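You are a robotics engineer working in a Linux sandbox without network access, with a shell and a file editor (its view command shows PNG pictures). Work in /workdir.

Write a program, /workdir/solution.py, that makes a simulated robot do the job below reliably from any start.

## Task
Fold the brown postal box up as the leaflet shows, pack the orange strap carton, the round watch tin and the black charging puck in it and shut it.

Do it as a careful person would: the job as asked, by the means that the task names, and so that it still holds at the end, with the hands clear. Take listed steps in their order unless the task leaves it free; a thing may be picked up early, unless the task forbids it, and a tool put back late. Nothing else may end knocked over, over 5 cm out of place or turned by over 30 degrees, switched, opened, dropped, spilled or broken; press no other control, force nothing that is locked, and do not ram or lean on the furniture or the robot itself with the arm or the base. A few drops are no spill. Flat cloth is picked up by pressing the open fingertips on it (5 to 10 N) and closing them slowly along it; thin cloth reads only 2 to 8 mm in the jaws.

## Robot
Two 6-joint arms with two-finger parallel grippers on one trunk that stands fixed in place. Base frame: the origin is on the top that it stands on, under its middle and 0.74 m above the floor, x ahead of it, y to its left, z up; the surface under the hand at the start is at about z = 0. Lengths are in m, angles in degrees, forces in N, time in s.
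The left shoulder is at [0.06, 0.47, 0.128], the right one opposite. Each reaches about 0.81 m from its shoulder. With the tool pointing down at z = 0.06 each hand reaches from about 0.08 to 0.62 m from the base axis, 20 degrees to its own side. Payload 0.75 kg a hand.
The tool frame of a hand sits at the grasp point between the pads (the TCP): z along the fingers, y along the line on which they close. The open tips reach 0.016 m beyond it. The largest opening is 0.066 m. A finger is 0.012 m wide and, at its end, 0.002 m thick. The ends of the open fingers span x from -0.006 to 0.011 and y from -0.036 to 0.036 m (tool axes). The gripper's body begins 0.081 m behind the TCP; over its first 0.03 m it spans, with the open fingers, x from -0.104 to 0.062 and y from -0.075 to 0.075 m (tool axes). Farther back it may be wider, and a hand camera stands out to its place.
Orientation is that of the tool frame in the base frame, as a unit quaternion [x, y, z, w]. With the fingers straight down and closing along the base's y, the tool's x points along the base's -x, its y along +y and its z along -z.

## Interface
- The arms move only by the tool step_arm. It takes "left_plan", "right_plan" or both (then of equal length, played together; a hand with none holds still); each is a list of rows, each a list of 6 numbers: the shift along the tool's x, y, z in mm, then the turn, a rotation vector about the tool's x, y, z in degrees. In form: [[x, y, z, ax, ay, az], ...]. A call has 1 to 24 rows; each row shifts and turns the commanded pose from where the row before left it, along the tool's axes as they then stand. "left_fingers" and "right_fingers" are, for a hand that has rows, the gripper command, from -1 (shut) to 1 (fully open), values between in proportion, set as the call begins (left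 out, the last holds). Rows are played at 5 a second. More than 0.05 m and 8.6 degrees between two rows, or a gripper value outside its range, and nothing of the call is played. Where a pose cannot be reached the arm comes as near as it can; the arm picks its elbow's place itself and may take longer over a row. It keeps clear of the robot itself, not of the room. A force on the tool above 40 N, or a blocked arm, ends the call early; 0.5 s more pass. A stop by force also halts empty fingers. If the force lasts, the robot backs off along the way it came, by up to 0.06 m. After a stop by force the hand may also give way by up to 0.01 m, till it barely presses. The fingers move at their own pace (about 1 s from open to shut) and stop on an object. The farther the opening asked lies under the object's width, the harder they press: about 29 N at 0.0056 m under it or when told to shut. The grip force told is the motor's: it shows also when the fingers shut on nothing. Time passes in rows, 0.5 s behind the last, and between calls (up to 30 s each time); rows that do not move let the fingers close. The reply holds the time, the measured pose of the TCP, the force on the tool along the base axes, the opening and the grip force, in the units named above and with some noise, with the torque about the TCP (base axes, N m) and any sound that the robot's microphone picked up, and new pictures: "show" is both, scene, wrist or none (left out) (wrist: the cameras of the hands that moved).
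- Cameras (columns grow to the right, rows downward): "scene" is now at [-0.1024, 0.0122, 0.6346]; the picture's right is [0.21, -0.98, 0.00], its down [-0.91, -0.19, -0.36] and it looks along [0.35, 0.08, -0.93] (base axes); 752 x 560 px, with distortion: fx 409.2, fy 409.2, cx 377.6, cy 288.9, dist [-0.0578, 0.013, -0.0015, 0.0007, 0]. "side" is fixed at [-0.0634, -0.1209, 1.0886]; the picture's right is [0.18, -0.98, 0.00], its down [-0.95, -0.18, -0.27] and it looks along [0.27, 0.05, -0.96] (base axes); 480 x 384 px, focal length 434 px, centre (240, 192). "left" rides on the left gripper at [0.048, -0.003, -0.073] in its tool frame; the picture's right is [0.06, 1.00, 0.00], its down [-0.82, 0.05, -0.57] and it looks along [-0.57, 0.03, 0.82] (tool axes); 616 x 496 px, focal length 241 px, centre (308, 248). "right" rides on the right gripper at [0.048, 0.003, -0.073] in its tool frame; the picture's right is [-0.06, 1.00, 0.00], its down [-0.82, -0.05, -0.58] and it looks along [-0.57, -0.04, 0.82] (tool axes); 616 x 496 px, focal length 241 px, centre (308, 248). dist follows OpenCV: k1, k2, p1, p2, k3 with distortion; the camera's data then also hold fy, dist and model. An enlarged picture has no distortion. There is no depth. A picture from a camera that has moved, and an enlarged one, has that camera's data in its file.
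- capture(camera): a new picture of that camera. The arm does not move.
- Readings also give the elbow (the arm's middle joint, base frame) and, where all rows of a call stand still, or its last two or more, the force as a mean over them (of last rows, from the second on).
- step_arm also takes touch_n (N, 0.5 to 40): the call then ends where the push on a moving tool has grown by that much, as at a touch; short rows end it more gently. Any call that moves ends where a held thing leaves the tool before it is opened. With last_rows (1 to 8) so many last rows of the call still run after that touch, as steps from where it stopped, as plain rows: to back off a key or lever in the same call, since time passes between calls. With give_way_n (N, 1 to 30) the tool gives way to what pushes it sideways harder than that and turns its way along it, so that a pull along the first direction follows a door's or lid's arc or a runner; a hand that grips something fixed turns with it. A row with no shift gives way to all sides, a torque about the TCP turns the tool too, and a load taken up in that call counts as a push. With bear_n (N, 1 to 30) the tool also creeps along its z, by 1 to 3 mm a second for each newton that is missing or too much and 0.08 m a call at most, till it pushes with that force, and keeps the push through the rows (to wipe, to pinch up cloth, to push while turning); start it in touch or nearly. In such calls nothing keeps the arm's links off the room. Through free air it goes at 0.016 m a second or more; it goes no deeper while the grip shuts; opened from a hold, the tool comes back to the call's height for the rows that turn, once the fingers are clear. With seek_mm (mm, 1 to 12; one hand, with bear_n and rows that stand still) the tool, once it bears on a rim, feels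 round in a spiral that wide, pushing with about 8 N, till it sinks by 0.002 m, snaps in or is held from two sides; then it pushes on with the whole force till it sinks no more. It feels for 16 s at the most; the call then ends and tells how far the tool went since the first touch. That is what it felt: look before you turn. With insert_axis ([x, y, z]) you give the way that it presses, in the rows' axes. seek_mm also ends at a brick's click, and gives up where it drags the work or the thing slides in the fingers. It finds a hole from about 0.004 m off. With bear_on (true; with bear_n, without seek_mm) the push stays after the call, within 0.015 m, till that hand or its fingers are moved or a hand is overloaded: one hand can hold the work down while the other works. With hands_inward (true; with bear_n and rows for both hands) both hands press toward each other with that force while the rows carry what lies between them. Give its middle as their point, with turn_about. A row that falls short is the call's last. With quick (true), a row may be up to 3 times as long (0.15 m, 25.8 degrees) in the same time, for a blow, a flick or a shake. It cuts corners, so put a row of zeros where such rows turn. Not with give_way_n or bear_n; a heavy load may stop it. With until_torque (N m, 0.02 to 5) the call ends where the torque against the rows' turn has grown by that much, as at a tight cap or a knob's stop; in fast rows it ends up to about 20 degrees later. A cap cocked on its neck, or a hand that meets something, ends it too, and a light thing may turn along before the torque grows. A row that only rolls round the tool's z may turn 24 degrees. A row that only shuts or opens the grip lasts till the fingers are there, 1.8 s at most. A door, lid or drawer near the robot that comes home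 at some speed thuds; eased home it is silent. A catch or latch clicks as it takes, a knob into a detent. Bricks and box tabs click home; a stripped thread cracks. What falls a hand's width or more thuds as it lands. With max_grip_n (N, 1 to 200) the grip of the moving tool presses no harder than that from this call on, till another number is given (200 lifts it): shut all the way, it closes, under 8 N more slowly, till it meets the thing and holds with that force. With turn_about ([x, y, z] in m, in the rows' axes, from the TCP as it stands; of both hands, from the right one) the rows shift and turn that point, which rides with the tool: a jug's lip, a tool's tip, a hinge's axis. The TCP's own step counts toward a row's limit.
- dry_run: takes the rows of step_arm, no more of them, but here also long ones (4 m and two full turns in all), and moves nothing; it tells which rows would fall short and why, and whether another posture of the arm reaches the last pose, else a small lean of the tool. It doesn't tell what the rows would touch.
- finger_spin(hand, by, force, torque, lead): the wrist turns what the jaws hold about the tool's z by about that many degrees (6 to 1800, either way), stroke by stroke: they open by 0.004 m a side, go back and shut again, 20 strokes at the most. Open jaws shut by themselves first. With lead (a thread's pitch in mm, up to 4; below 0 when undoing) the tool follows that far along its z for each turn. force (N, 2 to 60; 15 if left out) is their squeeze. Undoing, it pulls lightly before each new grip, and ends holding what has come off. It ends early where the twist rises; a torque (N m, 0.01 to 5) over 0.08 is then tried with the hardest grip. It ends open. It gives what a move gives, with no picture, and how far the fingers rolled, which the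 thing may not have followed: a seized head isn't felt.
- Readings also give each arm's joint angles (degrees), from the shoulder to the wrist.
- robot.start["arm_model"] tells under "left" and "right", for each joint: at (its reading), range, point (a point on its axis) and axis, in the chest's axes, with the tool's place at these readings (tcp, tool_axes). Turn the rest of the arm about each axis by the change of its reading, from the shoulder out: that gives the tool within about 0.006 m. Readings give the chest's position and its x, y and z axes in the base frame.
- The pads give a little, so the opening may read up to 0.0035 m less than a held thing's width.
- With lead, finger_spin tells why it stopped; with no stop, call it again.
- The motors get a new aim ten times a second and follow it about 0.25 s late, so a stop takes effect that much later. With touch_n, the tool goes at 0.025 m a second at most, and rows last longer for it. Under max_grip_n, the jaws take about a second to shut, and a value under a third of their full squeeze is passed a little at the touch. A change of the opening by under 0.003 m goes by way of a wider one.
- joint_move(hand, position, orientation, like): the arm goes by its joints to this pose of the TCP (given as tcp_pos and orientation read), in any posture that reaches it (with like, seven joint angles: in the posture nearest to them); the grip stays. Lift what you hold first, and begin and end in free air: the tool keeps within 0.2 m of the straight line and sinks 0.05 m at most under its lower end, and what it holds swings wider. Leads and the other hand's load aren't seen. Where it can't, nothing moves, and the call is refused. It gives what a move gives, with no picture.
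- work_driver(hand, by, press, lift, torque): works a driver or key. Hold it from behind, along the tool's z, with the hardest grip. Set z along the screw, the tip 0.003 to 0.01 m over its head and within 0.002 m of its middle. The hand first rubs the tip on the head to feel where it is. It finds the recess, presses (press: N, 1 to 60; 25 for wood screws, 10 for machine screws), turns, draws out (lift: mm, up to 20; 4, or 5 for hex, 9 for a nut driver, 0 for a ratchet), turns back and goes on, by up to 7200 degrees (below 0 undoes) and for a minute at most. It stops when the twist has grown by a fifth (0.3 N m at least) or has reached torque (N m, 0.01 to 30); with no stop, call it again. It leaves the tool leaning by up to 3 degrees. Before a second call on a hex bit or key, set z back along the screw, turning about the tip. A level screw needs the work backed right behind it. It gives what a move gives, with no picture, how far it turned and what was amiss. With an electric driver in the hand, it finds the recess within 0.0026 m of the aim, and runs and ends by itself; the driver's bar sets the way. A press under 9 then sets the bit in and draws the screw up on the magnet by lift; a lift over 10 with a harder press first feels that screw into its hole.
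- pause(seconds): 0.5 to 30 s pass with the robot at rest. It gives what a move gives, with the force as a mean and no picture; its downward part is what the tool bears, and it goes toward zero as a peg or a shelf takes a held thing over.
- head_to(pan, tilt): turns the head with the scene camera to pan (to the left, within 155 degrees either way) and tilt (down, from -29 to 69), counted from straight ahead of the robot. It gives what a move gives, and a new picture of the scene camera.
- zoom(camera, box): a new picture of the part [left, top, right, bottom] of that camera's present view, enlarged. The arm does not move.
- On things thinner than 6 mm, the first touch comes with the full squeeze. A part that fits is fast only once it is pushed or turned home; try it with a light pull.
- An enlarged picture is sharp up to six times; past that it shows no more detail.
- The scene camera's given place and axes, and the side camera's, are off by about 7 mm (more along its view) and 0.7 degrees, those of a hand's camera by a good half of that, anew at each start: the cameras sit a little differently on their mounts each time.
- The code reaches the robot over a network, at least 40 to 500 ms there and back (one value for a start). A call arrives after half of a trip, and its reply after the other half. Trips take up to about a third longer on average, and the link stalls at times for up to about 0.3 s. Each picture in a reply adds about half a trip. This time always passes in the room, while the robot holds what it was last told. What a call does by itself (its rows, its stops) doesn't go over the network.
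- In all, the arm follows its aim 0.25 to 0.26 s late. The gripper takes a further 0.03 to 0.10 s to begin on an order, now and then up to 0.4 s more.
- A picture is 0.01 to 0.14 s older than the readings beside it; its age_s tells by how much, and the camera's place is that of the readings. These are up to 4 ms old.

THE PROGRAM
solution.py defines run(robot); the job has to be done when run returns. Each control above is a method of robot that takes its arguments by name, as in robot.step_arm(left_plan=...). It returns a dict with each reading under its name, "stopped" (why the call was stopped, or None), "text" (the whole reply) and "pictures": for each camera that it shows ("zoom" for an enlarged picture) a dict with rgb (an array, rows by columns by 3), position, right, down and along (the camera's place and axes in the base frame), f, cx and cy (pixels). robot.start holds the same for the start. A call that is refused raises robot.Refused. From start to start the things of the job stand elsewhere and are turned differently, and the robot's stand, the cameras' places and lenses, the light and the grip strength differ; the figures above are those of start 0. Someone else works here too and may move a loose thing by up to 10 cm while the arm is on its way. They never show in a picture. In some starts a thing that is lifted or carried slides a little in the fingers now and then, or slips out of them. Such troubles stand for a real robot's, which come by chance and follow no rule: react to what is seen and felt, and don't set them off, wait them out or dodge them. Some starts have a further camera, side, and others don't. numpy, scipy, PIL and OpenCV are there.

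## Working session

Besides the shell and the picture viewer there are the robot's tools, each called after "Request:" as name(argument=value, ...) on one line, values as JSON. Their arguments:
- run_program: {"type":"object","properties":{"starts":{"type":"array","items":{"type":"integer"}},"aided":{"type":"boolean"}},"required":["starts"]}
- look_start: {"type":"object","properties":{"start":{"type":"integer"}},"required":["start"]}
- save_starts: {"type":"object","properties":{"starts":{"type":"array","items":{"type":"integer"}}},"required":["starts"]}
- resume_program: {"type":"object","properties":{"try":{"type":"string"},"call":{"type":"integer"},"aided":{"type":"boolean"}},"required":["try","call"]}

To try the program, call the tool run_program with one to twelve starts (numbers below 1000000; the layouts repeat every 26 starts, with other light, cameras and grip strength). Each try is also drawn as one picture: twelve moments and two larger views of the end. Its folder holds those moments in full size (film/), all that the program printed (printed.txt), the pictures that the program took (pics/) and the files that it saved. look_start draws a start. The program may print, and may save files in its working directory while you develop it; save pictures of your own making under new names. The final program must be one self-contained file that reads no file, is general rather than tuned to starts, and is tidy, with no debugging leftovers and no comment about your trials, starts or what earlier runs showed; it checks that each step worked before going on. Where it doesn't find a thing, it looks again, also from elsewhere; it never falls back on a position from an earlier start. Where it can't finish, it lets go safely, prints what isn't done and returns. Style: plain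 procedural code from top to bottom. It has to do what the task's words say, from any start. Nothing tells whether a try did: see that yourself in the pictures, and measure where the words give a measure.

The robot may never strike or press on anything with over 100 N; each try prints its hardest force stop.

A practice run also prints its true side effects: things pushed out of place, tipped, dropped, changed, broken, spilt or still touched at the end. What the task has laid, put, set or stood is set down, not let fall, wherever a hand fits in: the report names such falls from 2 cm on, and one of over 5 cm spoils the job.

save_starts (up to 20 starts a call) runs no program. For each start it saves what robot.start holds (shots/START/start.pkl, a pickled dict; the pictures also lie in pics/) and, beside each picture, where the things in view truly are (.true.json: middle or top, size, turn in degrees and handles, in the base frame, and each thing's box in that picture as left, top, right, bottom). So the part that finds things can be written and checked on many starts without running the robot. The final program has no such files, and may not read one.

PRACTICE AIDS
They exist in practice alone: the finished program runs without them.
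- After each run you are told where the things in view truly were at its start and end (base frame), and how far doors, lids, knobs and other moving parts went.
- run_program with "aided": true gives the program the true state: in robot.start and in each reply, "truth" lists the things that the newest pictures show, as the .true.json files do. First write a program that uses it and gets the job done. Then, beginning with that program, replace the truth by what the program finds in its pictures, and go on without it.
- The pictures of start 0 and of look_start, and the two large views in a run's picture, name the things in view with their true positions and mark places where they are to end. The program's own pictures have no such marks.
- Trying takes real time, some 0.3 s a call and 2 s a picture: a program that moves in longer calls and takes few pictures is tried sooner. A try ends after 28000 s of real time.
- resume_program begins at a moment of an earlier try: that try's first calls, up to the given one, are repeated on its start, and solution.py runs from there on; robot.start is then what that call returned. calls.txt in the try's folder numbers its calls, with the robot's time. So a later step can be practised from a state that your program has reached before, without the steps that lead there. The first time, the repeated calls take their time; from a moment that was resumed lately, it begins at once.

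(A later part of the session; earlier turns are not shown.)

```bash
cd /workdir; cat src/10_core.py src/70_run.py
```

```text
"""Fold a postal box with two arms, pack three goods in it and shut it.

Lengths are in mm and angles in degrees. The box frame has its origin under the middle of the
floor panel, X across the box, Y from the double front wall to the lid's hinge, and Z up.
"""
from functools import lru_cache
from itertools import product
from types import SimpleNamespace

import cv2
import numpy as np
from scipy.ndimage import gaussian_filter, map_coordinates
from scipy.optimize import least_squares
from scipy.spatial.transform import Rotation

HANDS = ('left', 'right')
X, Y, Z = np.eye(3)
W = SimpleNamespace()  # the robot, its last reply, and what is known of the arms and the box


class Failed(Exception):
    """A step of the job could not be done."""


class Stopped(Failed):
    """The robot ended a move early."""


# ---------------------------------------------------------------- geometry

def unit(v):
    return np.asarray(v, float) / np.linalg.norm(v)


def cos_sin(angle):
    return np.cos(np.radians(angle)), np.sin(np.radians(angle))


def Rx(angle):
    c, s = cos_sin(angle)
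    return np.array([[1, 0, 0], [0, c, -s], [0, s, c]])


def Ry(angle):
    c, s = cos_sin(angle)
    return np.array([[c, 0, s], [0, 1, 0], [-s, 0, c]])


def Rz(angle):
    c, s = cos_sin(angle)
    return np.array([[c, -s, 0], [s, c, 0], [0, 0, 1]])


def rotvec(R):
    return np.degrees(Rotation.from_matrix(R).as_rotvec())


def turn(vector):
    return cv2.Rodrigues(np.radians(np.asarray(vector, float)))[0]


def pose(p, R=np.eye(3)):
    T = np.eye(4)
    T[:3, :3], T[:3, 3] = R, p
    return T


def inv(T):
    return pose(-T[:3, :3].T @ T[:3, 3], T[:3, :3].T)


def apply(T, p):
    return np.asarray(p, float) @ T[:3, :3].T + T[:3, 3]


def twist(x):
    return pose(x[:3], turn(x[3:6]))


def flat_pose(x, y, yaw):
    return pose([x, y, 0], Rz(yaw))


def yaw_of(T):
    return np.degrees(np.arctan2(T[1, 0], T[0, 0]))


def wrap(angle):
    return (angle + 180) % 360 - 180


# ---------------------------------------------------------------- the arms' model

UPPER_ARM, ELBOW_OFFSET, FOREARM, HAND = 300, 59.55, 300, 199.7
STIFFNESS = np.array([100, 260, 222, 40, 90, 20.])   # N m per radian
SAG = np.array([0, .16, .17, .5, .4, 0])             # degrees per N m of weight
FRICTION = np.array([.28, .1, .44, .18, .14, .3])    # degrees that a moving joint trails by
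LOAD_FRICTION = np.array([0, .095, 0, 0, 0, 0])      # more of that per N m of weight
TIP = np.array([3.5, 0, 16])                         # middle of the fingers' ends, tool frame
CORNER = np.array([8.7, 0, 16])                      # their corner on the camera's side
OPEN = 66


def chain(hand, q):
    """The tool's pose, and a point on each joint's axis and its direction."""
    shoulder = W.shoulder[hand]
    R1 = Rz(q[0])
    R2 = R1 @ Ry(q[1])
    R3 = R2 @ Ry(q[2])
    R4 = R3 @ Rz(q[3])
    R5 = R4 @ Ry(q[4])
    R6 = R5 @ Rz(q[5])
    elbow = shoulder + R2 @ [ELBOW_OFFSET, 0, UPPER_ARM]
    wrist = elbow + R3[:, 2] * FOREARM
    points = np.array([shoulder, shoulder, elbow, wrist, wrist, wrist])
    axes = np.array([R1[:, 2], R1[:, 1], R1[:, 1], R3[:, 2], R4[:, 1], R5[:, 2]])
    return pose(wrist + R6[:, 2] * HAND, R6), points, axes


def forward(hand, q):
    return chain(hand, q)[0]


def inverse(hand, T, near):
    """The joint angles for a pose of the tool, in the posture nearest to the given angles."""
    w = T[:3, 3] - T[:3, 2] * HAND - W.shoulder[hand]
    upper, bend = np.hypot(UPPER_ARM, ELBOW_OFFSET), np.arctan2(ELBOW_OFFSET, UPPER_ARM)
    elbow = np.arccos(np.clip((w @ w - upper ** 2 - FOREARM ** 2) / (2 * upper * FOREARM), -1, 1))
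    lift = np.arctan2(np.hypot(*w[:2]), w[2]) - np.arctan2(FOREARM * np.sin(elbow), upper + FOREARM * np.cos(elbow))
    arm = np.degrees([np.arctan2(w[1], w[0]), lift - bend, elbow + bend])
    M = (Rz(arm[0]) @ Ry(arm[1] + arm[2])).T @ T[:3, :3]
    options = [np.r_[arm, np.degrees([np.arctan2(s * M[1, 2], s * M[0, 2]), s * np.arccos(np.clip(M[2, 2], -1, 1)),
                                      np.arctan2(s * M[2, 1], -s * M[2, 0])])] for s in (1, -1)]
    return min(options, key=lambda q: abs(q - near).sum())


def weight_torques(T, points, axes):
    masses = [(1, points[1] + .7 * (points[2] - points[1]), .79), (2, points[2] + .35 * (points[3] - points[2]), .32),
              (3, points[2] + .84 * (points[3] - points[2]), .41), (4, apply(T, [0, 0, -153]), .12),
              (5, apply(T, [-12, 0, -95]), .6)]
    torques = np.zeros(6)
    for joint, centre, mass in masses:
        torques[:joint + 1] -= np.cross(axes[:joint + 1], centre - points[:joint + 1])[:, 2] * 9.81 * mass / 1000
    return torques


def read_pose(reply, hand):
    return pose(np.array(reply[hand + '_tcp_pos']) * 1000, Rotation.from_quat(reply[hand + '_orientation']).as_matrix())


def read_joints(reply, hand):
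    a, s = reply[hand + '_joint angles'], -1 if hand == 'left' else 1
    return inverse(hand, read_pose(reply, hand), np.array([s * a[0], a[1], a[3], s * a[4], a[5], s * a[6]]))


def true_pose(hand):
    """Where the tool is in the base frame, with the calibrated joint offsets."""
    return forward(hand, read_joints(W.reply, hand) + W.arm[hand].offset)


def opening(hand):
    return W.reply[hand + '_width'] * 1000


# ---------------------------------------------------------------- moving

def aim(azimuth, tilt, roll=0):
    """Fingers down, then tilted toward the azimuth; with no roll the hand's camera hangs underneath."""
    return Rz(azimuth) @ Ry(180 - tilt) @ Rz(roll)


def at(p, R, point=TIP, force=(0, 0, 0), frame=None):
    """A waypoint: the tool's point at p, pushing with the force; all in the box frame or the given one."""
    frame = W.box if frame is None else frame
    point = np.array(point, float)
    return SimpleNamespace(T=frame @ pose(np.array(p, float) - R @ point, R), point=point,
                           force=frame[:3, :3] @ np.array(force, float))


def shifted(hand, shift):
    """The hand's present waypoint, shifted along the base's axes and without its push."""
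    goal = W.arm[hand].goal
    return SimpleNamespace(T=pose(goal.T[:3, 3] + shift, goal.T[:3, :3]), point=goal.point, force=np.zeros(3))


def between(a, b, t):
    R = a.T[:3, :3] @ turn(t * rotvec(a.T[:3, :3].T @ b.T[:3, :3]))
    p = apply(a.T, b.point) * (1 - t) + apply(b.T, b.point) * t
    return SimpleNamespace(T=pose(p - R @ b.point, R), point=b.point, force=a.force * (1 - t) + b.force * t)


def next_row(hand, goal):
    """The row that takes the tool to the goal: the command leads by the joints' sag, friction and spring."""
    arm = W.arm[hand]
    q = inverse(hand, goal.T, arm.q + arm.offset) - arm.offset
    arm.way = np.clip(arm.way + (q - arm.q) / .1, -1, 1)
    arm.q, arm.goal = q, goal
    T, points, axes = chain(hand, q)
    weight = weight_torques(T, points, axes)
    push = np.cross(axes, apply(T, goal.point) - points) @ goal.force / 1000
    free = np.clip(1 + goal.force[2] / 15, 0, 1)
    lead = free * (arm.bias + (FRICTION + LOAD_FRICTION * abs(weight)) * arm.way) - SAG * weight + np.degrees(push / STIFFNESS)
    command = forward(hand, q + lead)
    change = inv(arm.command) @ command
    arm.command = command
    row = np.r_[change[:3, 3], rotvec(change[:3, :3])]
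    parts = int(max(np.linalg.norm(row[:3]) / 48, np.linalg.norm(row[3:]) / 8.4)) + 1
    return row, parts


def split_row(row, parts):
    step = turn(row[3:] / parts)
    return [[float(v) for v in np.r_[np.linalg.matrix_power(step.T, k) @ row[:3], row[3:]] / parts] for k in range(parts)]


def go(paths, speed=20, spin=6, grip=None, wait=0, **options):
    """Take each hand through its waypoints, all together, at most speed mm and spin degrees a row."""
    rows = {hand: [] for hand in paths}
    for i in range(max(map(len, paths.values()))):
        legs = {hand: (W.arm[hand].goal, path[min(i, len(path) - 1)]) for hand, path in paths.items()}
        count = int(np.ceil(max(max(np.linalg.norm(apply(a.T, b.point) - apply(b.T, b.point)) / speed,
                                    np.linalg.norm(rotvec(a.T[:3, :3].T @ b.T[:3, :3])) / spin,
                                    np.linalg.norm(a.force - b.force) / 3, 1) for a, b in legs.values())))
        ease = [count - .3] if i == max(map(len, paths.values())) - 1 and speed > 8 else []
        for k in [*range(1, count), *ease, count]:
            steps = {hand: next_row(hand, between(a, b, k / count)) for hand, (a, b) in legs.items()}
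            parts = max(parts for _, parts in steps.values())
            for hand, (row, _) in steps.items():
                rows[hand] += split_row(row, parts)
    play({hand: plan + [[0.] * 6] * wait for hand, plan in rows.items()}, grip, **options)


def play(rows, grip=None, **options):
    fingers = {hand + '_fingers': float(2 * width / OPEN - 1) for hand, width in (grip or {}).items()}
    for i in range(0, max(map(len, rows.values())), 24):
        W.reply = W.robot.step_arm(**{hand + '_plan': plan[i:i + 24] for hand, plan in rows.items()}, **fingers, **options)
        W.clicks += (W.reply.get('heard') or '').count('click')
        if W.reply['stopped']:
            for hand in rows:
                take_up(hand, read_pose(W.reply, hand))
            raise Stopped('the arm was ' + W.reply['stopped'])


def set_grip(hand, width):
    rows = 1 + int(abs(width - opening(hand)) / 15)
    play({hand: [[0.] * 6] * rows}, {hand: width})


def miss(hand):
    """How far the tool's point is from its waypoint, along the box's axes."""
    goal = W.arm[hand].goal
    return W.box[:3, :3].T @ (apply(true_pose(hand), goal.point) - apply(goal.T, goal.point))


def settle(*hands, within=1.):
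    """In free air: nudge the joints until the tools are at their waypoints."""
    for _ in range(4):
        off = [hand for hand in hands if np.linalg.norm(miss(hand)) > within]
        if not off:
            return
        for hand in off:
            arm = W.arm[hand]
            short = arm.q - read_joints(W.reply, hand)
            way = np.where(abs(short) > .04, np.sign(short), arm.way)
            arm.bias = np.clip(arm.bias + short * np.where(way * arm.way > .99, .8, .3), -.6, .6)
            arm.way = way
        go({hand: [W.arm[hand].goal] for hand in off}, wait=1)


def take_up(hand, command):
    """Begin anew from a known command."""
    arm = W.arm[hand]
    arm.command, arm.q, arm.way = command, read_joints(W.reply, hand), np.zeros(6)
    arm.goal = SimpleNamespace(T=true_pose(hand), point=TIP, force=np.zeros(3))


def resync(hand):
    """In free air: go to the waypoint by the joints, after which the commanded pose is known exactly."""
    arm = W.arm[hand]
    arm.command = forward(hand, arm.q)
    W.reply = W.robot.joint_move(hand=hand, position=(arm.command[:3, 3] / 1000).tolist(),
                                 orientation=Rotation.from_matrix(arm.command[:3, :3]).as_quat().tolist())
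    arm.bias, arm.way = np.zeros(6), np.zeros(6)


def home(hand):
    side = 1 if hand == 'left' else -1
    return at([230, 400 * side, 230], aim(-45 * side, 0), frame=np.eye(4))


def wake(robot):
    """Read the arms' data, and take both hands up and out of the head camera's way."""
    W.robot, W.reply, W.arm, W.shoulder, W.clicks = robot, robot.start, {}, {}, 0
    for hand in HANDS:
        W.shoulder[hand] = (np.array(robot.start['arm_model'][hand]['point'][1]) + robot.start['chest position']) * 1000
        W.arm[hand] = SimpleNamespace(offset=np.zeros(6), bias=np.zeros(6), mount=None)
        take_up(hand, read_pose(robot.start, hand))
    back = {hand: min(0, 230 - W.arm[hand].goal.T[0, 3]) for hand in HANDS}
    go({hand: [shifted(hand, [back[hand], 0, 20]), home(hand)] for hand in HANDS}, speed=30)
    for hand in HANDS:
        resync(hand)



# ---------------------------------------------------------------- the job, step by step

def bring(name, least, ranges, step, tries=3):
    """Repeat a step, which is told the attempt's number, until the head camera shows the panel at that angle."""
    for attempt in range(tries):
        if W.angle[name] >= least:
            return
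        try:
            step(attempt)
        except Stopped as trouble:
            print('Letting go to try again:', trouble)
            let_go()
        look(ranges)
    if W.angle[name] < least:
        raise Failed(f'the panel {name} stays at {W.angle[name]:.0f} degrees')


def prepare():
    calibrate()
    W.side = 1 if W.box[1, 1] < 0 else -1
    W.front, W.back = HANDS[::W.side]
    W.angle = {name: 0 for name in HINGES}


def fold_sides():
    """The far wall first, with the blank close to the robot; then the near one, with the blank clear of the post."""
    for side, x, swing, along in (-W.side, 135, 0, 0), (W.side, 188, -3, -32 * W.side):
        name = 'side', side

        def step(attempt):
            slide_box(x, -82, swing, -145, 16 if attempt else 9)
            if W.angle[name] < 20:
                pry_up(W.back, name, along, attempt)
            else:
                crease(W.back, name, 138, along)
        bring(name, 76, {name: (0, 95)}, step, 8)


def fold_ears(end, hand, holder, spot, tilt):
    names = [(end + ' ear', side) for side in (-W.side, W.side)]

    def step(_):
        hold(holder, spot, tilt)
        for name in names:
            if W.angle[name] < 76:
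                twist_ear(hand, name, 148)
        rest(hand)
        lift_off(holder)
    for name in names:
        bring(name, 76, {name: (0, 98) for name in names}, step)


def fold_front_ears():
    fold_ears('front', W.front, W.back, (0, 130, THICK), 25)


def fold_front_wall():
    def lift_edge(attempt):
        slide_box(185, -86, -2, -20, 20)
        pry_up(W.back, 'inner', 0, attempt, most=42, inside=4.5)
    bring('inner', 29, {'inner': (0, 70)}, lift_edge, 6)
    bring('front', 30, {'front': (0, 70)}, lambda _: raise_front())


def fold_inner_wall():
    bring('top', 45, {'front': (0, 60), 'top': (0, 85)}, lambda _: curl_top())
    bring('front', 80, {'front': (0, 92)}, lambda _: roll_in(), 2)
    seat_tabs()


def fold_back_ears():
    fold_ears('back', W.back, W.front, (0, -68, 52), 42)


def fold_back_wall():
    def lift_edge(attempt):
        slide_box(158, 12, 0, -20, 16 if attempt else 9)
        pry_up(W.back, 'flap', 0, attempt)
    bring('flap', 20, {'flap': (0, 70)}, lift_edge, 5)
    bring('back', 25, {'back': (0, 60), 'lid': (-5, 25), 'flap': (-5, 40)}, lambda _: raise_back())


def fold_wings_and_flap():
    names = [('wing', side) for side in (-W.side, W.side)]
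    for name in names:
        def step(_):
            hold(W.front, (-30 * W.side, 4, THICK), 23)
            twist_wing(name[1], 153)
            rest(W.back)
            lift_off(W.front)
        bring(name, 83, {name: (0, 95), 'back': (20, 50), 'flap': (-25, 20)}, step)
    bring('flap', 55, {'back': (10, 55), 'lid': (-5, 20), 'flap': (-10, 85)}, lambda _: twist_flap(120))


def shut_box():
    bring('lid', 80, {'back': (20, 90), 'lid': (0, 93)}, lambda _: shut_lid())


STEPS = [('find the flat box', prepare), ('fold up the side walls', fold_sides), ('turn in the front ears', fold_front_ears),
         ('raise the front wall', fold_front_wall), ('roll in the inner wall', fold_inner_wall),
         ('turn in the back ears', fold_back_ears), ('raise the back wall', fold_back_wall),
         ("fold the lid's wings and flap", fold_wings_and_flap), ('pack the goods', pack_goods), ('shut the lid', shut_box)]


def run(robot):
    done = 0
    try:
        wake(robot)
        for _, step in STEPS:
            step()
            done += 1
        print('The box is folded, packed and shut.')
    except (Failed, robot.Refused) as trouble:
        print(f'Stopped, as {trouble}. Not done:', ', '.join(what for what, _ in STEPS[done:]))
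        let_go()
```

```bash
cd /workdir; cat src/40_fold.py
```

```text
# ---------------------------------------------------------------- folding

HOLD = 23  # N with which one hand keeps the box in place


def away(hand):
    """The azimuth in the box frame along which this hand reaches in: the front hand toward the lid."""
    return 90 if hand == W.front else -90


def rest(*hands, rise=60):
    """Take the hands straight up, and then out of the head camera's way."""
    go({hand: [shifted(hand, [0, 0, rise]), home(hand)] for hand in hands}, speed=30, spin=8)
    for hand in hands:
        resync(hand)


def let_go():
    """After trouble: loosen both hands' grip, draw the fingers back along themselves, and go to rest."""
    for _ in range(3):
        try:
            for hand in HANDS:
                take_up(hand, W.arm[hand].command)
            low = [hand for hand in HANDS if W.arm[hand].goal.T[2, 3] < 200]
            if low:
                go({hand: [shifted(hand, [0, 0, 1])] for hand in low}, wait=3, max_grip_n=200,
                   grip={hand: min(opening(hand) + 12 * (W.reply[hand + '_finger_force'] > 3), OPEN) for hand in low})
                go({hand: [shifted(hand, 35 * unit(Z - W.arm[hand].goal.T[:3, 2]))] for hand in low}, speed=6)
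            return rest(*HANDS)
        except Stopped:
            continue


def slide_box(x, y, swing, front_spot, within):
    """Press the fingertips of both hands on the card, and slide it to that place in front of the robot."""
    place = flat_pose(x, y * W.side, 90 + W.side * (90 + swing))
    for _ in range(4):
        spots = {W.front: np.array([0, front_spot, THICK]), W.back: np.array([0, 150, THICK])}
        if max(np.linalg.norm(apply(place, p) - apply(W.box, p)) for p in spots.values()) < within:
            return
        # straight away from the tray first, so that the blank's corners do not sweep it along
        aside = (place - W.box)[1, 3]
        target = pose(aside * Y) @ W.box if aside * W.side < -25 else place

        def finger(hand, frame, height=0, force=(0, 0, 0)):
            return at(spots[hand] + Z * height, aim(away(hand), 18 if hand == W.front else 6), CORNER, force, frame)
        go({hand: [finger(hand, W.box, 110), finger(hand, W.box, 12)] for hand in HANDS}, speed=30,
           grip={hand: 50 for hand in HANDS})
        go({hand: [finger(hand, W.box), finger(hand, W.box, 0, -18 * Z)] for hand in HANDS}, speed=5)
        spots = {hand: spots[hand] + miss(hand) * [1, 1, 0] for hand in HANDS}
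        pull = {hand: 6 * unit(spots[hand] - apply(inv(target) @ W.box, spots[hand])) for hand in HANDS}
        W.box = target
        for _ in range(3):
            go({hand: [finger(hand, target, 0, pull[hand] - 18 * Z)] for hand in HANDS}, speed=7, spin=2)
            lag = {hand: miss(hand) * [-1, -1, 0] for hand in HANDS}
            if max(map(np.linalg.norm, lag.values())) < 3:
                break
            pull = {hand: np.clip(pull[hand] + .35 * lag[hand], -11, 11) for hand in HANDS}
        go({hand: [finger(hand, target, 0, -18 * Z), finger(hand, target, 6)] for hand in HANDS}, speed=7)
        rest(*HANDS)
        look()


def bend(name):
    """How far a panel stands up from the table, while its parent lies there."""
    return W.angle[name] + (W.angle['inner'] if name == 'top' else 0)


def jaws(hand, name, along=0):
    """Waypoint makers for jaws that close across a low hinge, leaning over its parent panel by the given angle."""
    frame = W.box @ HINGES[name]
    sign = np.sign(frame[:3, 1] @ (frame[:3, 3] - W.shoulder[hand] + [60, 0, 0]))

    def by_tip(x, z, lean, width, force=(0, 0, 0)):
        """By the tip on the parent's side; with a negative width, by the other."""
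        return at([x, along, z], Ry(lean) @ aim(90 * sign, 0), TIP - Y * sign * width / 2, force, frame)

    def by_middle(radius, lean, aside=0, force=(0, 0, 0)):
        return at(Ry(lean) @ [aside, along, radius], Ry(lean) @ aim(90 * sign, 25), TIP, force, frame)
    return by_tip, by_middle


def pry_up(hand, name, along, attempt, most=50, inside=6.5):
    """One fingertip presses on the card beside the hinge; the other grips the low panel's edge and lifts it."""
    tip, _ = jaws(hand, name, along)
    span, top = width_of(name) * cos_sin(bend(name))[0] + inside, THICK / 2
    wide, press = min(span + 10, OPEN), -28 * Z
    go({hand: [tip(inside, 100, -2, wide), tip(inside, 10, -2, wide)]}, speed=30, grip={hand: wide})
    settle(hand, within=1.5)
    go({hand: [tip(inside, top, -2, wide), tip(inside, top, -2, wide, press)]}, speed=3)
    go({hand: [tip(inside, top, -2, span, press)]}, speed=1.5, grip={hand: span - 24}, wait=2, max_grip_n=7)
    # on a flat panel the outer tip dips till it bears on the table, which shows as the inner one slides up to the hinge
    for dip in np.arange(3.4, 6.5, .3) if bend(name) < 5 else []:
        go({hand: [tip(inside, top, -dip, span, press + 5 * X)]}, spin=1)
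        if opening(hand) < width_of(name) + (1.5, 0, 3)[attempt % 3]:
            break
    for lean, squeeze, push, wait in (15, 13, 5, 0), (26, 9, 6, 5), (36, 6, 7, 0), (most, 4, 7, 18):
        go({hand: [tip(inside, top, lean, opening(hand), press + push * X)]}, spin=2, max_grip_n=squeeze, wait=wait)
        st(hand, name, 'lean')
        if opening(hand) < span - 16:
            break
    wide = min(opening(hand) + 7, OPEN)
    go({hand: [tip(inside, top, lean, opening(hand), press / 2 + 4 * X)]})
    go({hand: [tip(inside + 1, top + 5, lean, wide)]}, speed=3, grip={hand: wide})
    go({hand: [tip(inside + 3, 35, lean, OPEN)]}, speed=10, grip={hand: OPEN}, max_grip_n=200)
    rest(hand)


def crease(hand, name, angle, along=0):
    """Take a raised panel flat between the jaws, bend it far over, and hold it there while the crease sets."""
    _, middle = jaws(hand, name, along)
    width, now = width_of(name), bend(name)
    lean = max(now - 90, -20)
    c, s = cos_sin(90 + lean - now)
    outer, inner = -width * s - 8, -15 * s / c + 10
    aside, press = (outer + inner) / 2, -6 * Z
    go({hand: [middle(90, lean, aside), middle(45, lean, aside)]}, speed=30, grip={hand: inner - outer})
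    settle(hand, within=2)
    go({hand: [middle(15, lean, aside)]}, speed=8)
    st(hand, name, 'astride')
    go({hand: [middle(17, lean, 0, press)]}, speed=4, grip={hand: 0}, wait=3)
    st(hand, name, 'shut')
    go({hand: [middle(19, a, 0, press) for a in np.linspace(lean, angle - 90, 8)]}, speed=7, spin=5, wait=25)
    st(hand, name, 'over')
    back = min(-5, .645 * (angle - 10) - 90)
    go({hand: [middle(19, a, 0, -3 * Z) for a in np.linspace(angle - 90, back, 6)]}, speed=7, spin=5)
    go({hand: [middle(21, back)]}, grip={hand: 24}, wait=2)
    rest(hand)


def hold(hand, spot, tilt, width=44, press=HOLD):
    """Press the open fingertips on the card, so that the box stays where it is."""
    def finger(height, force=(0, 0, 0)):
        return at(spot + height * Z, aim(away(hand), tilt), CORNER, force)
    go({hand: [finger(110), finger(12)]}, speed=30, grip={hand: width})
    if spot[2] > THICK:
        settle(hand)
    go({hand: [finger(0), finger(0, -press * Z)]}, speed=5)


def work_against(hand, holder, goal, extra, **options):
    """Go to the waypoint with an extra push, which the holding hand bears; returns the push that would have got there."""
    goal.force = goal.force + extra
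    held = shifted(holder, [0, 0, 0])
    held.force = -.6 * goal.force * [1, 1, 0] - HOLD * Z
    go({hand: [goal], holder: [held]}, **options)
    T, points, axes = chain(hand, W.arm[hand].q)
    levers = np.cross(axes, apply(T, goal.point) - points)
    extra = extra - .6 * np.linalg.solve(levers.T / STIFFNESS @ levers / 1000, W.box[:3, :3] @ miss(hand))
    return np.clip(extra, -8, 8)


def twist_ear(hand, name, angle):
    """Take an ear by its top edge, turn it about its hinge with the wrist, and hold it there while the crease sets."""
    frame = hinge_frame(name)
    up = np.sign(frame[2, 1])
    R = Rx(90 * up) @ Rz(180) @ Ry(-15)

    def astride(a, height=24):
        return at(Ry(a) @ [-31 - .27 * (height - 24), up * height, 0], Ry(a) @ R, frame=frame)
    now = W.angle[name]
    go({hand: [astride(now, 130), astride(now, 62)]}, speed=30, spin=8, grip={hand: 34})
    settle(hand, within=2)
    go({hand: [astride(now)]}, speed=12)
    set_grip(hand, 0)
    go({hand: [astride(a) for a in np.linspace(now, angle, 10)]}, spin=8, wait=22)
    trace(hand, 'ear')
    go({hand: [astride(a) for a in np.linspace(angle, 88, 5)]}, spin=8)
    set_grip(hand, 24)
    go({hand: [astride(88, 100)]})


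def squeeze(hand, goal, width, **options):
    """Move while the jaws close on card that gives way, which the robot may take for a lost grip."""
    for _ in range(3):
        try:
            return go({hand: [goal]}, grip={hand: width}, **options)
        except Stopped as stop:
            print(stop)
            if 'held thing' not in str(stop):
                raise


def on_front(wall, top=0, inner=0, radius=0):
    """A point on the inner wall's outer face, by the three creases' angles, in the frame of the front wall's hinge."""
    return (Ry(wall) @ (Ry(top) @ (Ry(inner) @ [-radius, 0, -2] - 6.8 * X) - 48.2 * X))[::2]


def lift_off(hand):
    """Ease a hand's push first, so that it leaves the card where it is."""
    go({hand: [shifted(hand, [0, 0, 0]), shifted(hand, [0, 0, 6])]}, speed=3)
    rest(hand)


def raise_front():
    """The shut fingertips wedge under the raised inner wall and stand the front wall up against the ears."""
    hand, holder = W.front, W.back
    tip, _ = jaws(hand, 'front')
    bent = bend('top')
    x, z = on_front(0, 0, bent, width_of('inner'))
    go({hand: [tip(x - 14, 100, -45, 0), tip(x - 14, z, -45, 0)]}, speed=30, grip={hand: 0})
    settle(hand, within=1.5)
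    hold(holder, (0, 45, THICK), 35)
    go({hand: [tip(x - 2, 12, -45, 0)]}, speed=4)
    extra = np.zeros(3)
    for x in -74, -66, -59:
        extra = work_against(hand, holder, tip(x, 12, -45, 0, 5 * X), extra, speed=4)
    for wall, wait in (20, 0), (35, 0), (50, 0), (65, 0), (77, 0), (86, 12):
        goal = tip(*on_front(wall, 0, bent, 3), -45, 0, Ry(wall + 15) @ Z * 6)
        extra = work_against(hand, holder, goal, extra * .7, speed=6, wait=wait)
    go({hand: [tip(*on_front(wall, 0, bent, 3), -45, 0) for wall in (75, 60, 45)] + [tip(-75, 60, -45, 0)]}, speed=8)
    lift_off(holder)
    rest(hand)


def curl_top():
    """The jaws clamp the inner wall and its crease straight, and turn it far over about the front wall's top."""
    hand = W.front
    tip, _ = jaws(hand, 'front')

    def clamp(wall, lean, aside=0, back=-4, press=0):
        x, _, z = Ry(lean) @ [aside, 0, back] - Ry(wall) @ X * 48.2
        return tip(x, z, lean, 0, -press * Z)
    wall = W.angle['front']
    lean = max(wall - 90, -44)
    go({hand: [tip(-100, 140, lean + 10, 0), clamp(wall, lean + 10, 14, 70)]}, speed=25, grip={hand: 46})
    settle(hand, within=1.5)
    go({hand: [clamp(wall, lean + 10, 14)]}, speed=12)
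    trace(hand, 'astride', True)
    go({hand: [clamp(wall, lean)]}, speed=4, grip={hand: 0}, wait=3)
    trace(hand, 'clamped', True)
    for wall, lean, back, press in (42, -26, -3, 7), (33, -8, -1, 9), (22, 10, 1, 9), (10, 25, 3, 10), (1, 37, 4, 14):
        go({hand: [clamp(wall, lean, 0, back, press)]}, spin=4, wait=20 * (wall == 1))
        trace(hand, 'lean%d' % lean, lean == 37)
    go({hand: [clamp(4, 0, 0, 3, 3)]}, spin=5)
    set_grip(hand, 30)
    go({hand: [clamp(4, -5, 0, 70)]}, speed=12)
    rest(hand)
    W.angle['inner'] = 22


def roll_in():
    """One finger stands the front wall up, the other turns the inner wall over the ears; both squeeze it till its tabs click."""
    hand, holder = W.front, W.back
    tip, _ = jaws(hand, 'front')
    go({hand: [tip(-80, 100, -45, -OPEN), tip(-72, 14, -45, -OPEN)]}, speed=30, grip={hand: OPEN})
    settle(hand, within=1.5)
    hold(holder, (0, 50, THICK), 38)
    go({hand: [tip(-58, 3, -45, -OPEN), tip(-46, 3, -45, -OPEN)]}, speed=4)
    extra = np.zeros(3)
    for wall in 8, 22, 38, 54, 68, 80, 88:
        x, _, z = Ry(wall) @ [-37, 0, -1.5]
        extra = work_against(hand, holder, tip(x, z, -45, -OPEN, Ry(max(wall, 45)) @ Z * 6), extra * .7, speed=4)
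        trace(hand, 'F%d %s' % (wall, extra), wall == 88)
    for lean, width in (-32, 54), (-20, 46), (-9, 42):
        extra = work_against(hand, holder, tip(-2.5, 36, lean, -width, 4 * X - 4 * Z), extra * .7, spin=4, grip={hand: width})
        trace(hand, 'lean%d %s' % (lean, extra), lean == -9)
    lift_off(holder)
    for x, z, width in (36, 27, 39), (30, 20, 30), (22, 14, 21), (15, 11, 13):
        squeeze(hand, tip(x, z, 0, width + 1, -10 * Z), width, speed=4, wait=3)
        trace(hand, 'w%d' % (width), width < 22)
    squeeze(hand, tip(8.3, 8, 0, 10, -6 * Z), 0, wait=20)
    trace(hand, 'squeeze', True)
    go({hand: [tip(8.3, 10, 0, 10)]}, grip={hand: 56}, wait=4)
    trace(hand, 'open', True)
    rest(hand)
    W.angle.update({(name, side): 89 for name in ('side', 'front ear') for side in (-1, 1)}, top=80, inner=100)


def seat_tabs():
    """Press down on the double wall until both its tabs are heard to click into the floor."""
    for y, press in (-70, 30), (-68, 33), (-71.5, 33):
        if W.clicks < 2:
            hold(W.front, (0, y, 52), 3, OPEN, press)
            go({W.front: [W.arm[W.front].goal]}, wait=8)
            lift_off(W.front)
            look()
    if W.clicks < 2:
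        raise Failed("the inner wall's tabs did not click")
    W.angle.update(front=89.5, top=90, inner=90)


def pinch(name, angles, radius, along, slant, roll=0, pull=0):
    """A waypoint with a panel flat between the jaws, which come in along its hinge, slanted toward its free edge."""
    frame = W.box @ folded(name, W.angle | angles) @ HINGES[name]
    lid = W.box @ folded('lid', W.angle | angles)
    up = np.sign(along)
    return at([-radius, along, 0], Rx(90 * up) @ Rz(180) @ Ry(-slant) @ Rz(roll), TIP, frame[:3, :3].T @ lid[:3, 1] * pull, frame)


def by_flap(back, flap, radius=17, pull=2):
    return pinch('flap', {'back': back, 'lid': 0, 'flap': flap}, radius, W.side * .01, 65, 180, pull)


def raise_back():
    """Take the lid by its raised end and carry it up, till the back wall stands against the ears."""
    hand = W.back
    _, middle = jaws(hand, 'flap')
    c, s = cos_sin(70 - bend('flap'))
    outer, inner = -width_of('flap') * s - 8, -15 * s / c + 10
    aside = (outer + inner) / 2
    go({hand: [middle(90, -20, aside), middle(45, -20, aside)]}, speed=30, grip={hand: inner - outer})
    settle(hand, within=2)
    hold(W.front, (-30 * W.side, 4, THICK), 23)
    go({hand: [middle(15, -20, aside)]}, speed=8)
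    go({hand: [middle(17, -20, 0, -6 * Z)]}, speed=4, grip={hand: 0}, wait=3)
    trace(hand, 'gripped', True)
    go({hand: [by_flap(back, max(0, 70 - .85 * back)) for back in range(0, 93, 7)]}, speed=12, wait=20)
    trace(hand, 'up', True)
    go({hand: [by_flap(back, -3) for back in (84, 76, 68, 60)]}, speed=12)
    set_grip(hand, 40)
    go({hand: [by_flap(60, -3, 80, 0)]})
    rest(hand)
    lift_off(W.front)


def twist_wing(side, angle):
    """Take a wing of the raised lid by its corner, and turn it far over about its hinge."""
    hand, name = W.back, ('wing', side)

    def astride(a, slant, off=0):
        c, s = cos_sin(slant)
        return pinch(name, {name: a}, 32 + (off - 10) * s, -side * (22 + (off - 10) * c), slant, 180)
    now = W.angle[name]
    go({hand: [astride(now, 8, 90), astride(now, 8, 45)]}, speed=25, spin=8, grip={hand: 44})
    settle(hand, within=2)
    go({hand: [astride(now, 8)]}, speed=12)
    set_grip(hand, 0)
    go({hand: [astride(a, 8) for a in np.linspace(now, 80, 6)]}, wait=5)
    go({hand: [astride(65, 8), astride(50, 8)]})
    set_grip(hand, 9)
    go({hand: [astride(50, 26)]})
    set_grip(hand, 0)
    go({hand: [astride(a, 26) for a in np.linspace(50, angle, 8)]}, wait=32)
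    trace(hand, 'wing over', True)
    go({hand: [astride(a, 26) for a in np.linspace(angle, 92, 5)]}, spin=8)
    set_grip(hand, 24)
    go({hand: [astride(92, 26, 90)]})


def twist_flap(angle):
    """Take the flap and turn it in; the lid dips meanwhile, as the wrist cannot lean far enough."""
    hand, back, rests = W.back, W.angle['back'] + W.angle['lid'] * .73, .645 * (angle - 10)
    hold(W.front, (-30 * W.side, 4, THICK), 23)
    go({hand: [by_flap(back, 15, 110, 0), by_flap(back, 15, 60, 0)]}, speed=25, spin=8, grip={hand: 50})
    settle(hand, within=2)
    go({hand: [by_flap(back, 15, 17, 0)]}, speed=12)
    set_grip(hand, 0)
    low = 135 - angle
    go({hand: [by_flap(*v) for v in np.linspace((back, 15), (low, angle), 12)]}, speed=10, wait=22)
    trace(hand, 'flap over', True)
    go({hand: [by_flap(*v) for v in np.linspace((low, angle), (135 - rests, rests), 6)]}, speed=10, wait=12)
    trace(hand, 'flap up', True)
    go({hand: [by_flap(*v) for v in np.linspace((135 - rests, rests), (42, rests), 4)]}, speed=10)
    set_grip(hand, 30)
    go({hand: [by_flap(42, rests, 80, 0)]})
    rest(hand)
    lift_off(W.front)
```

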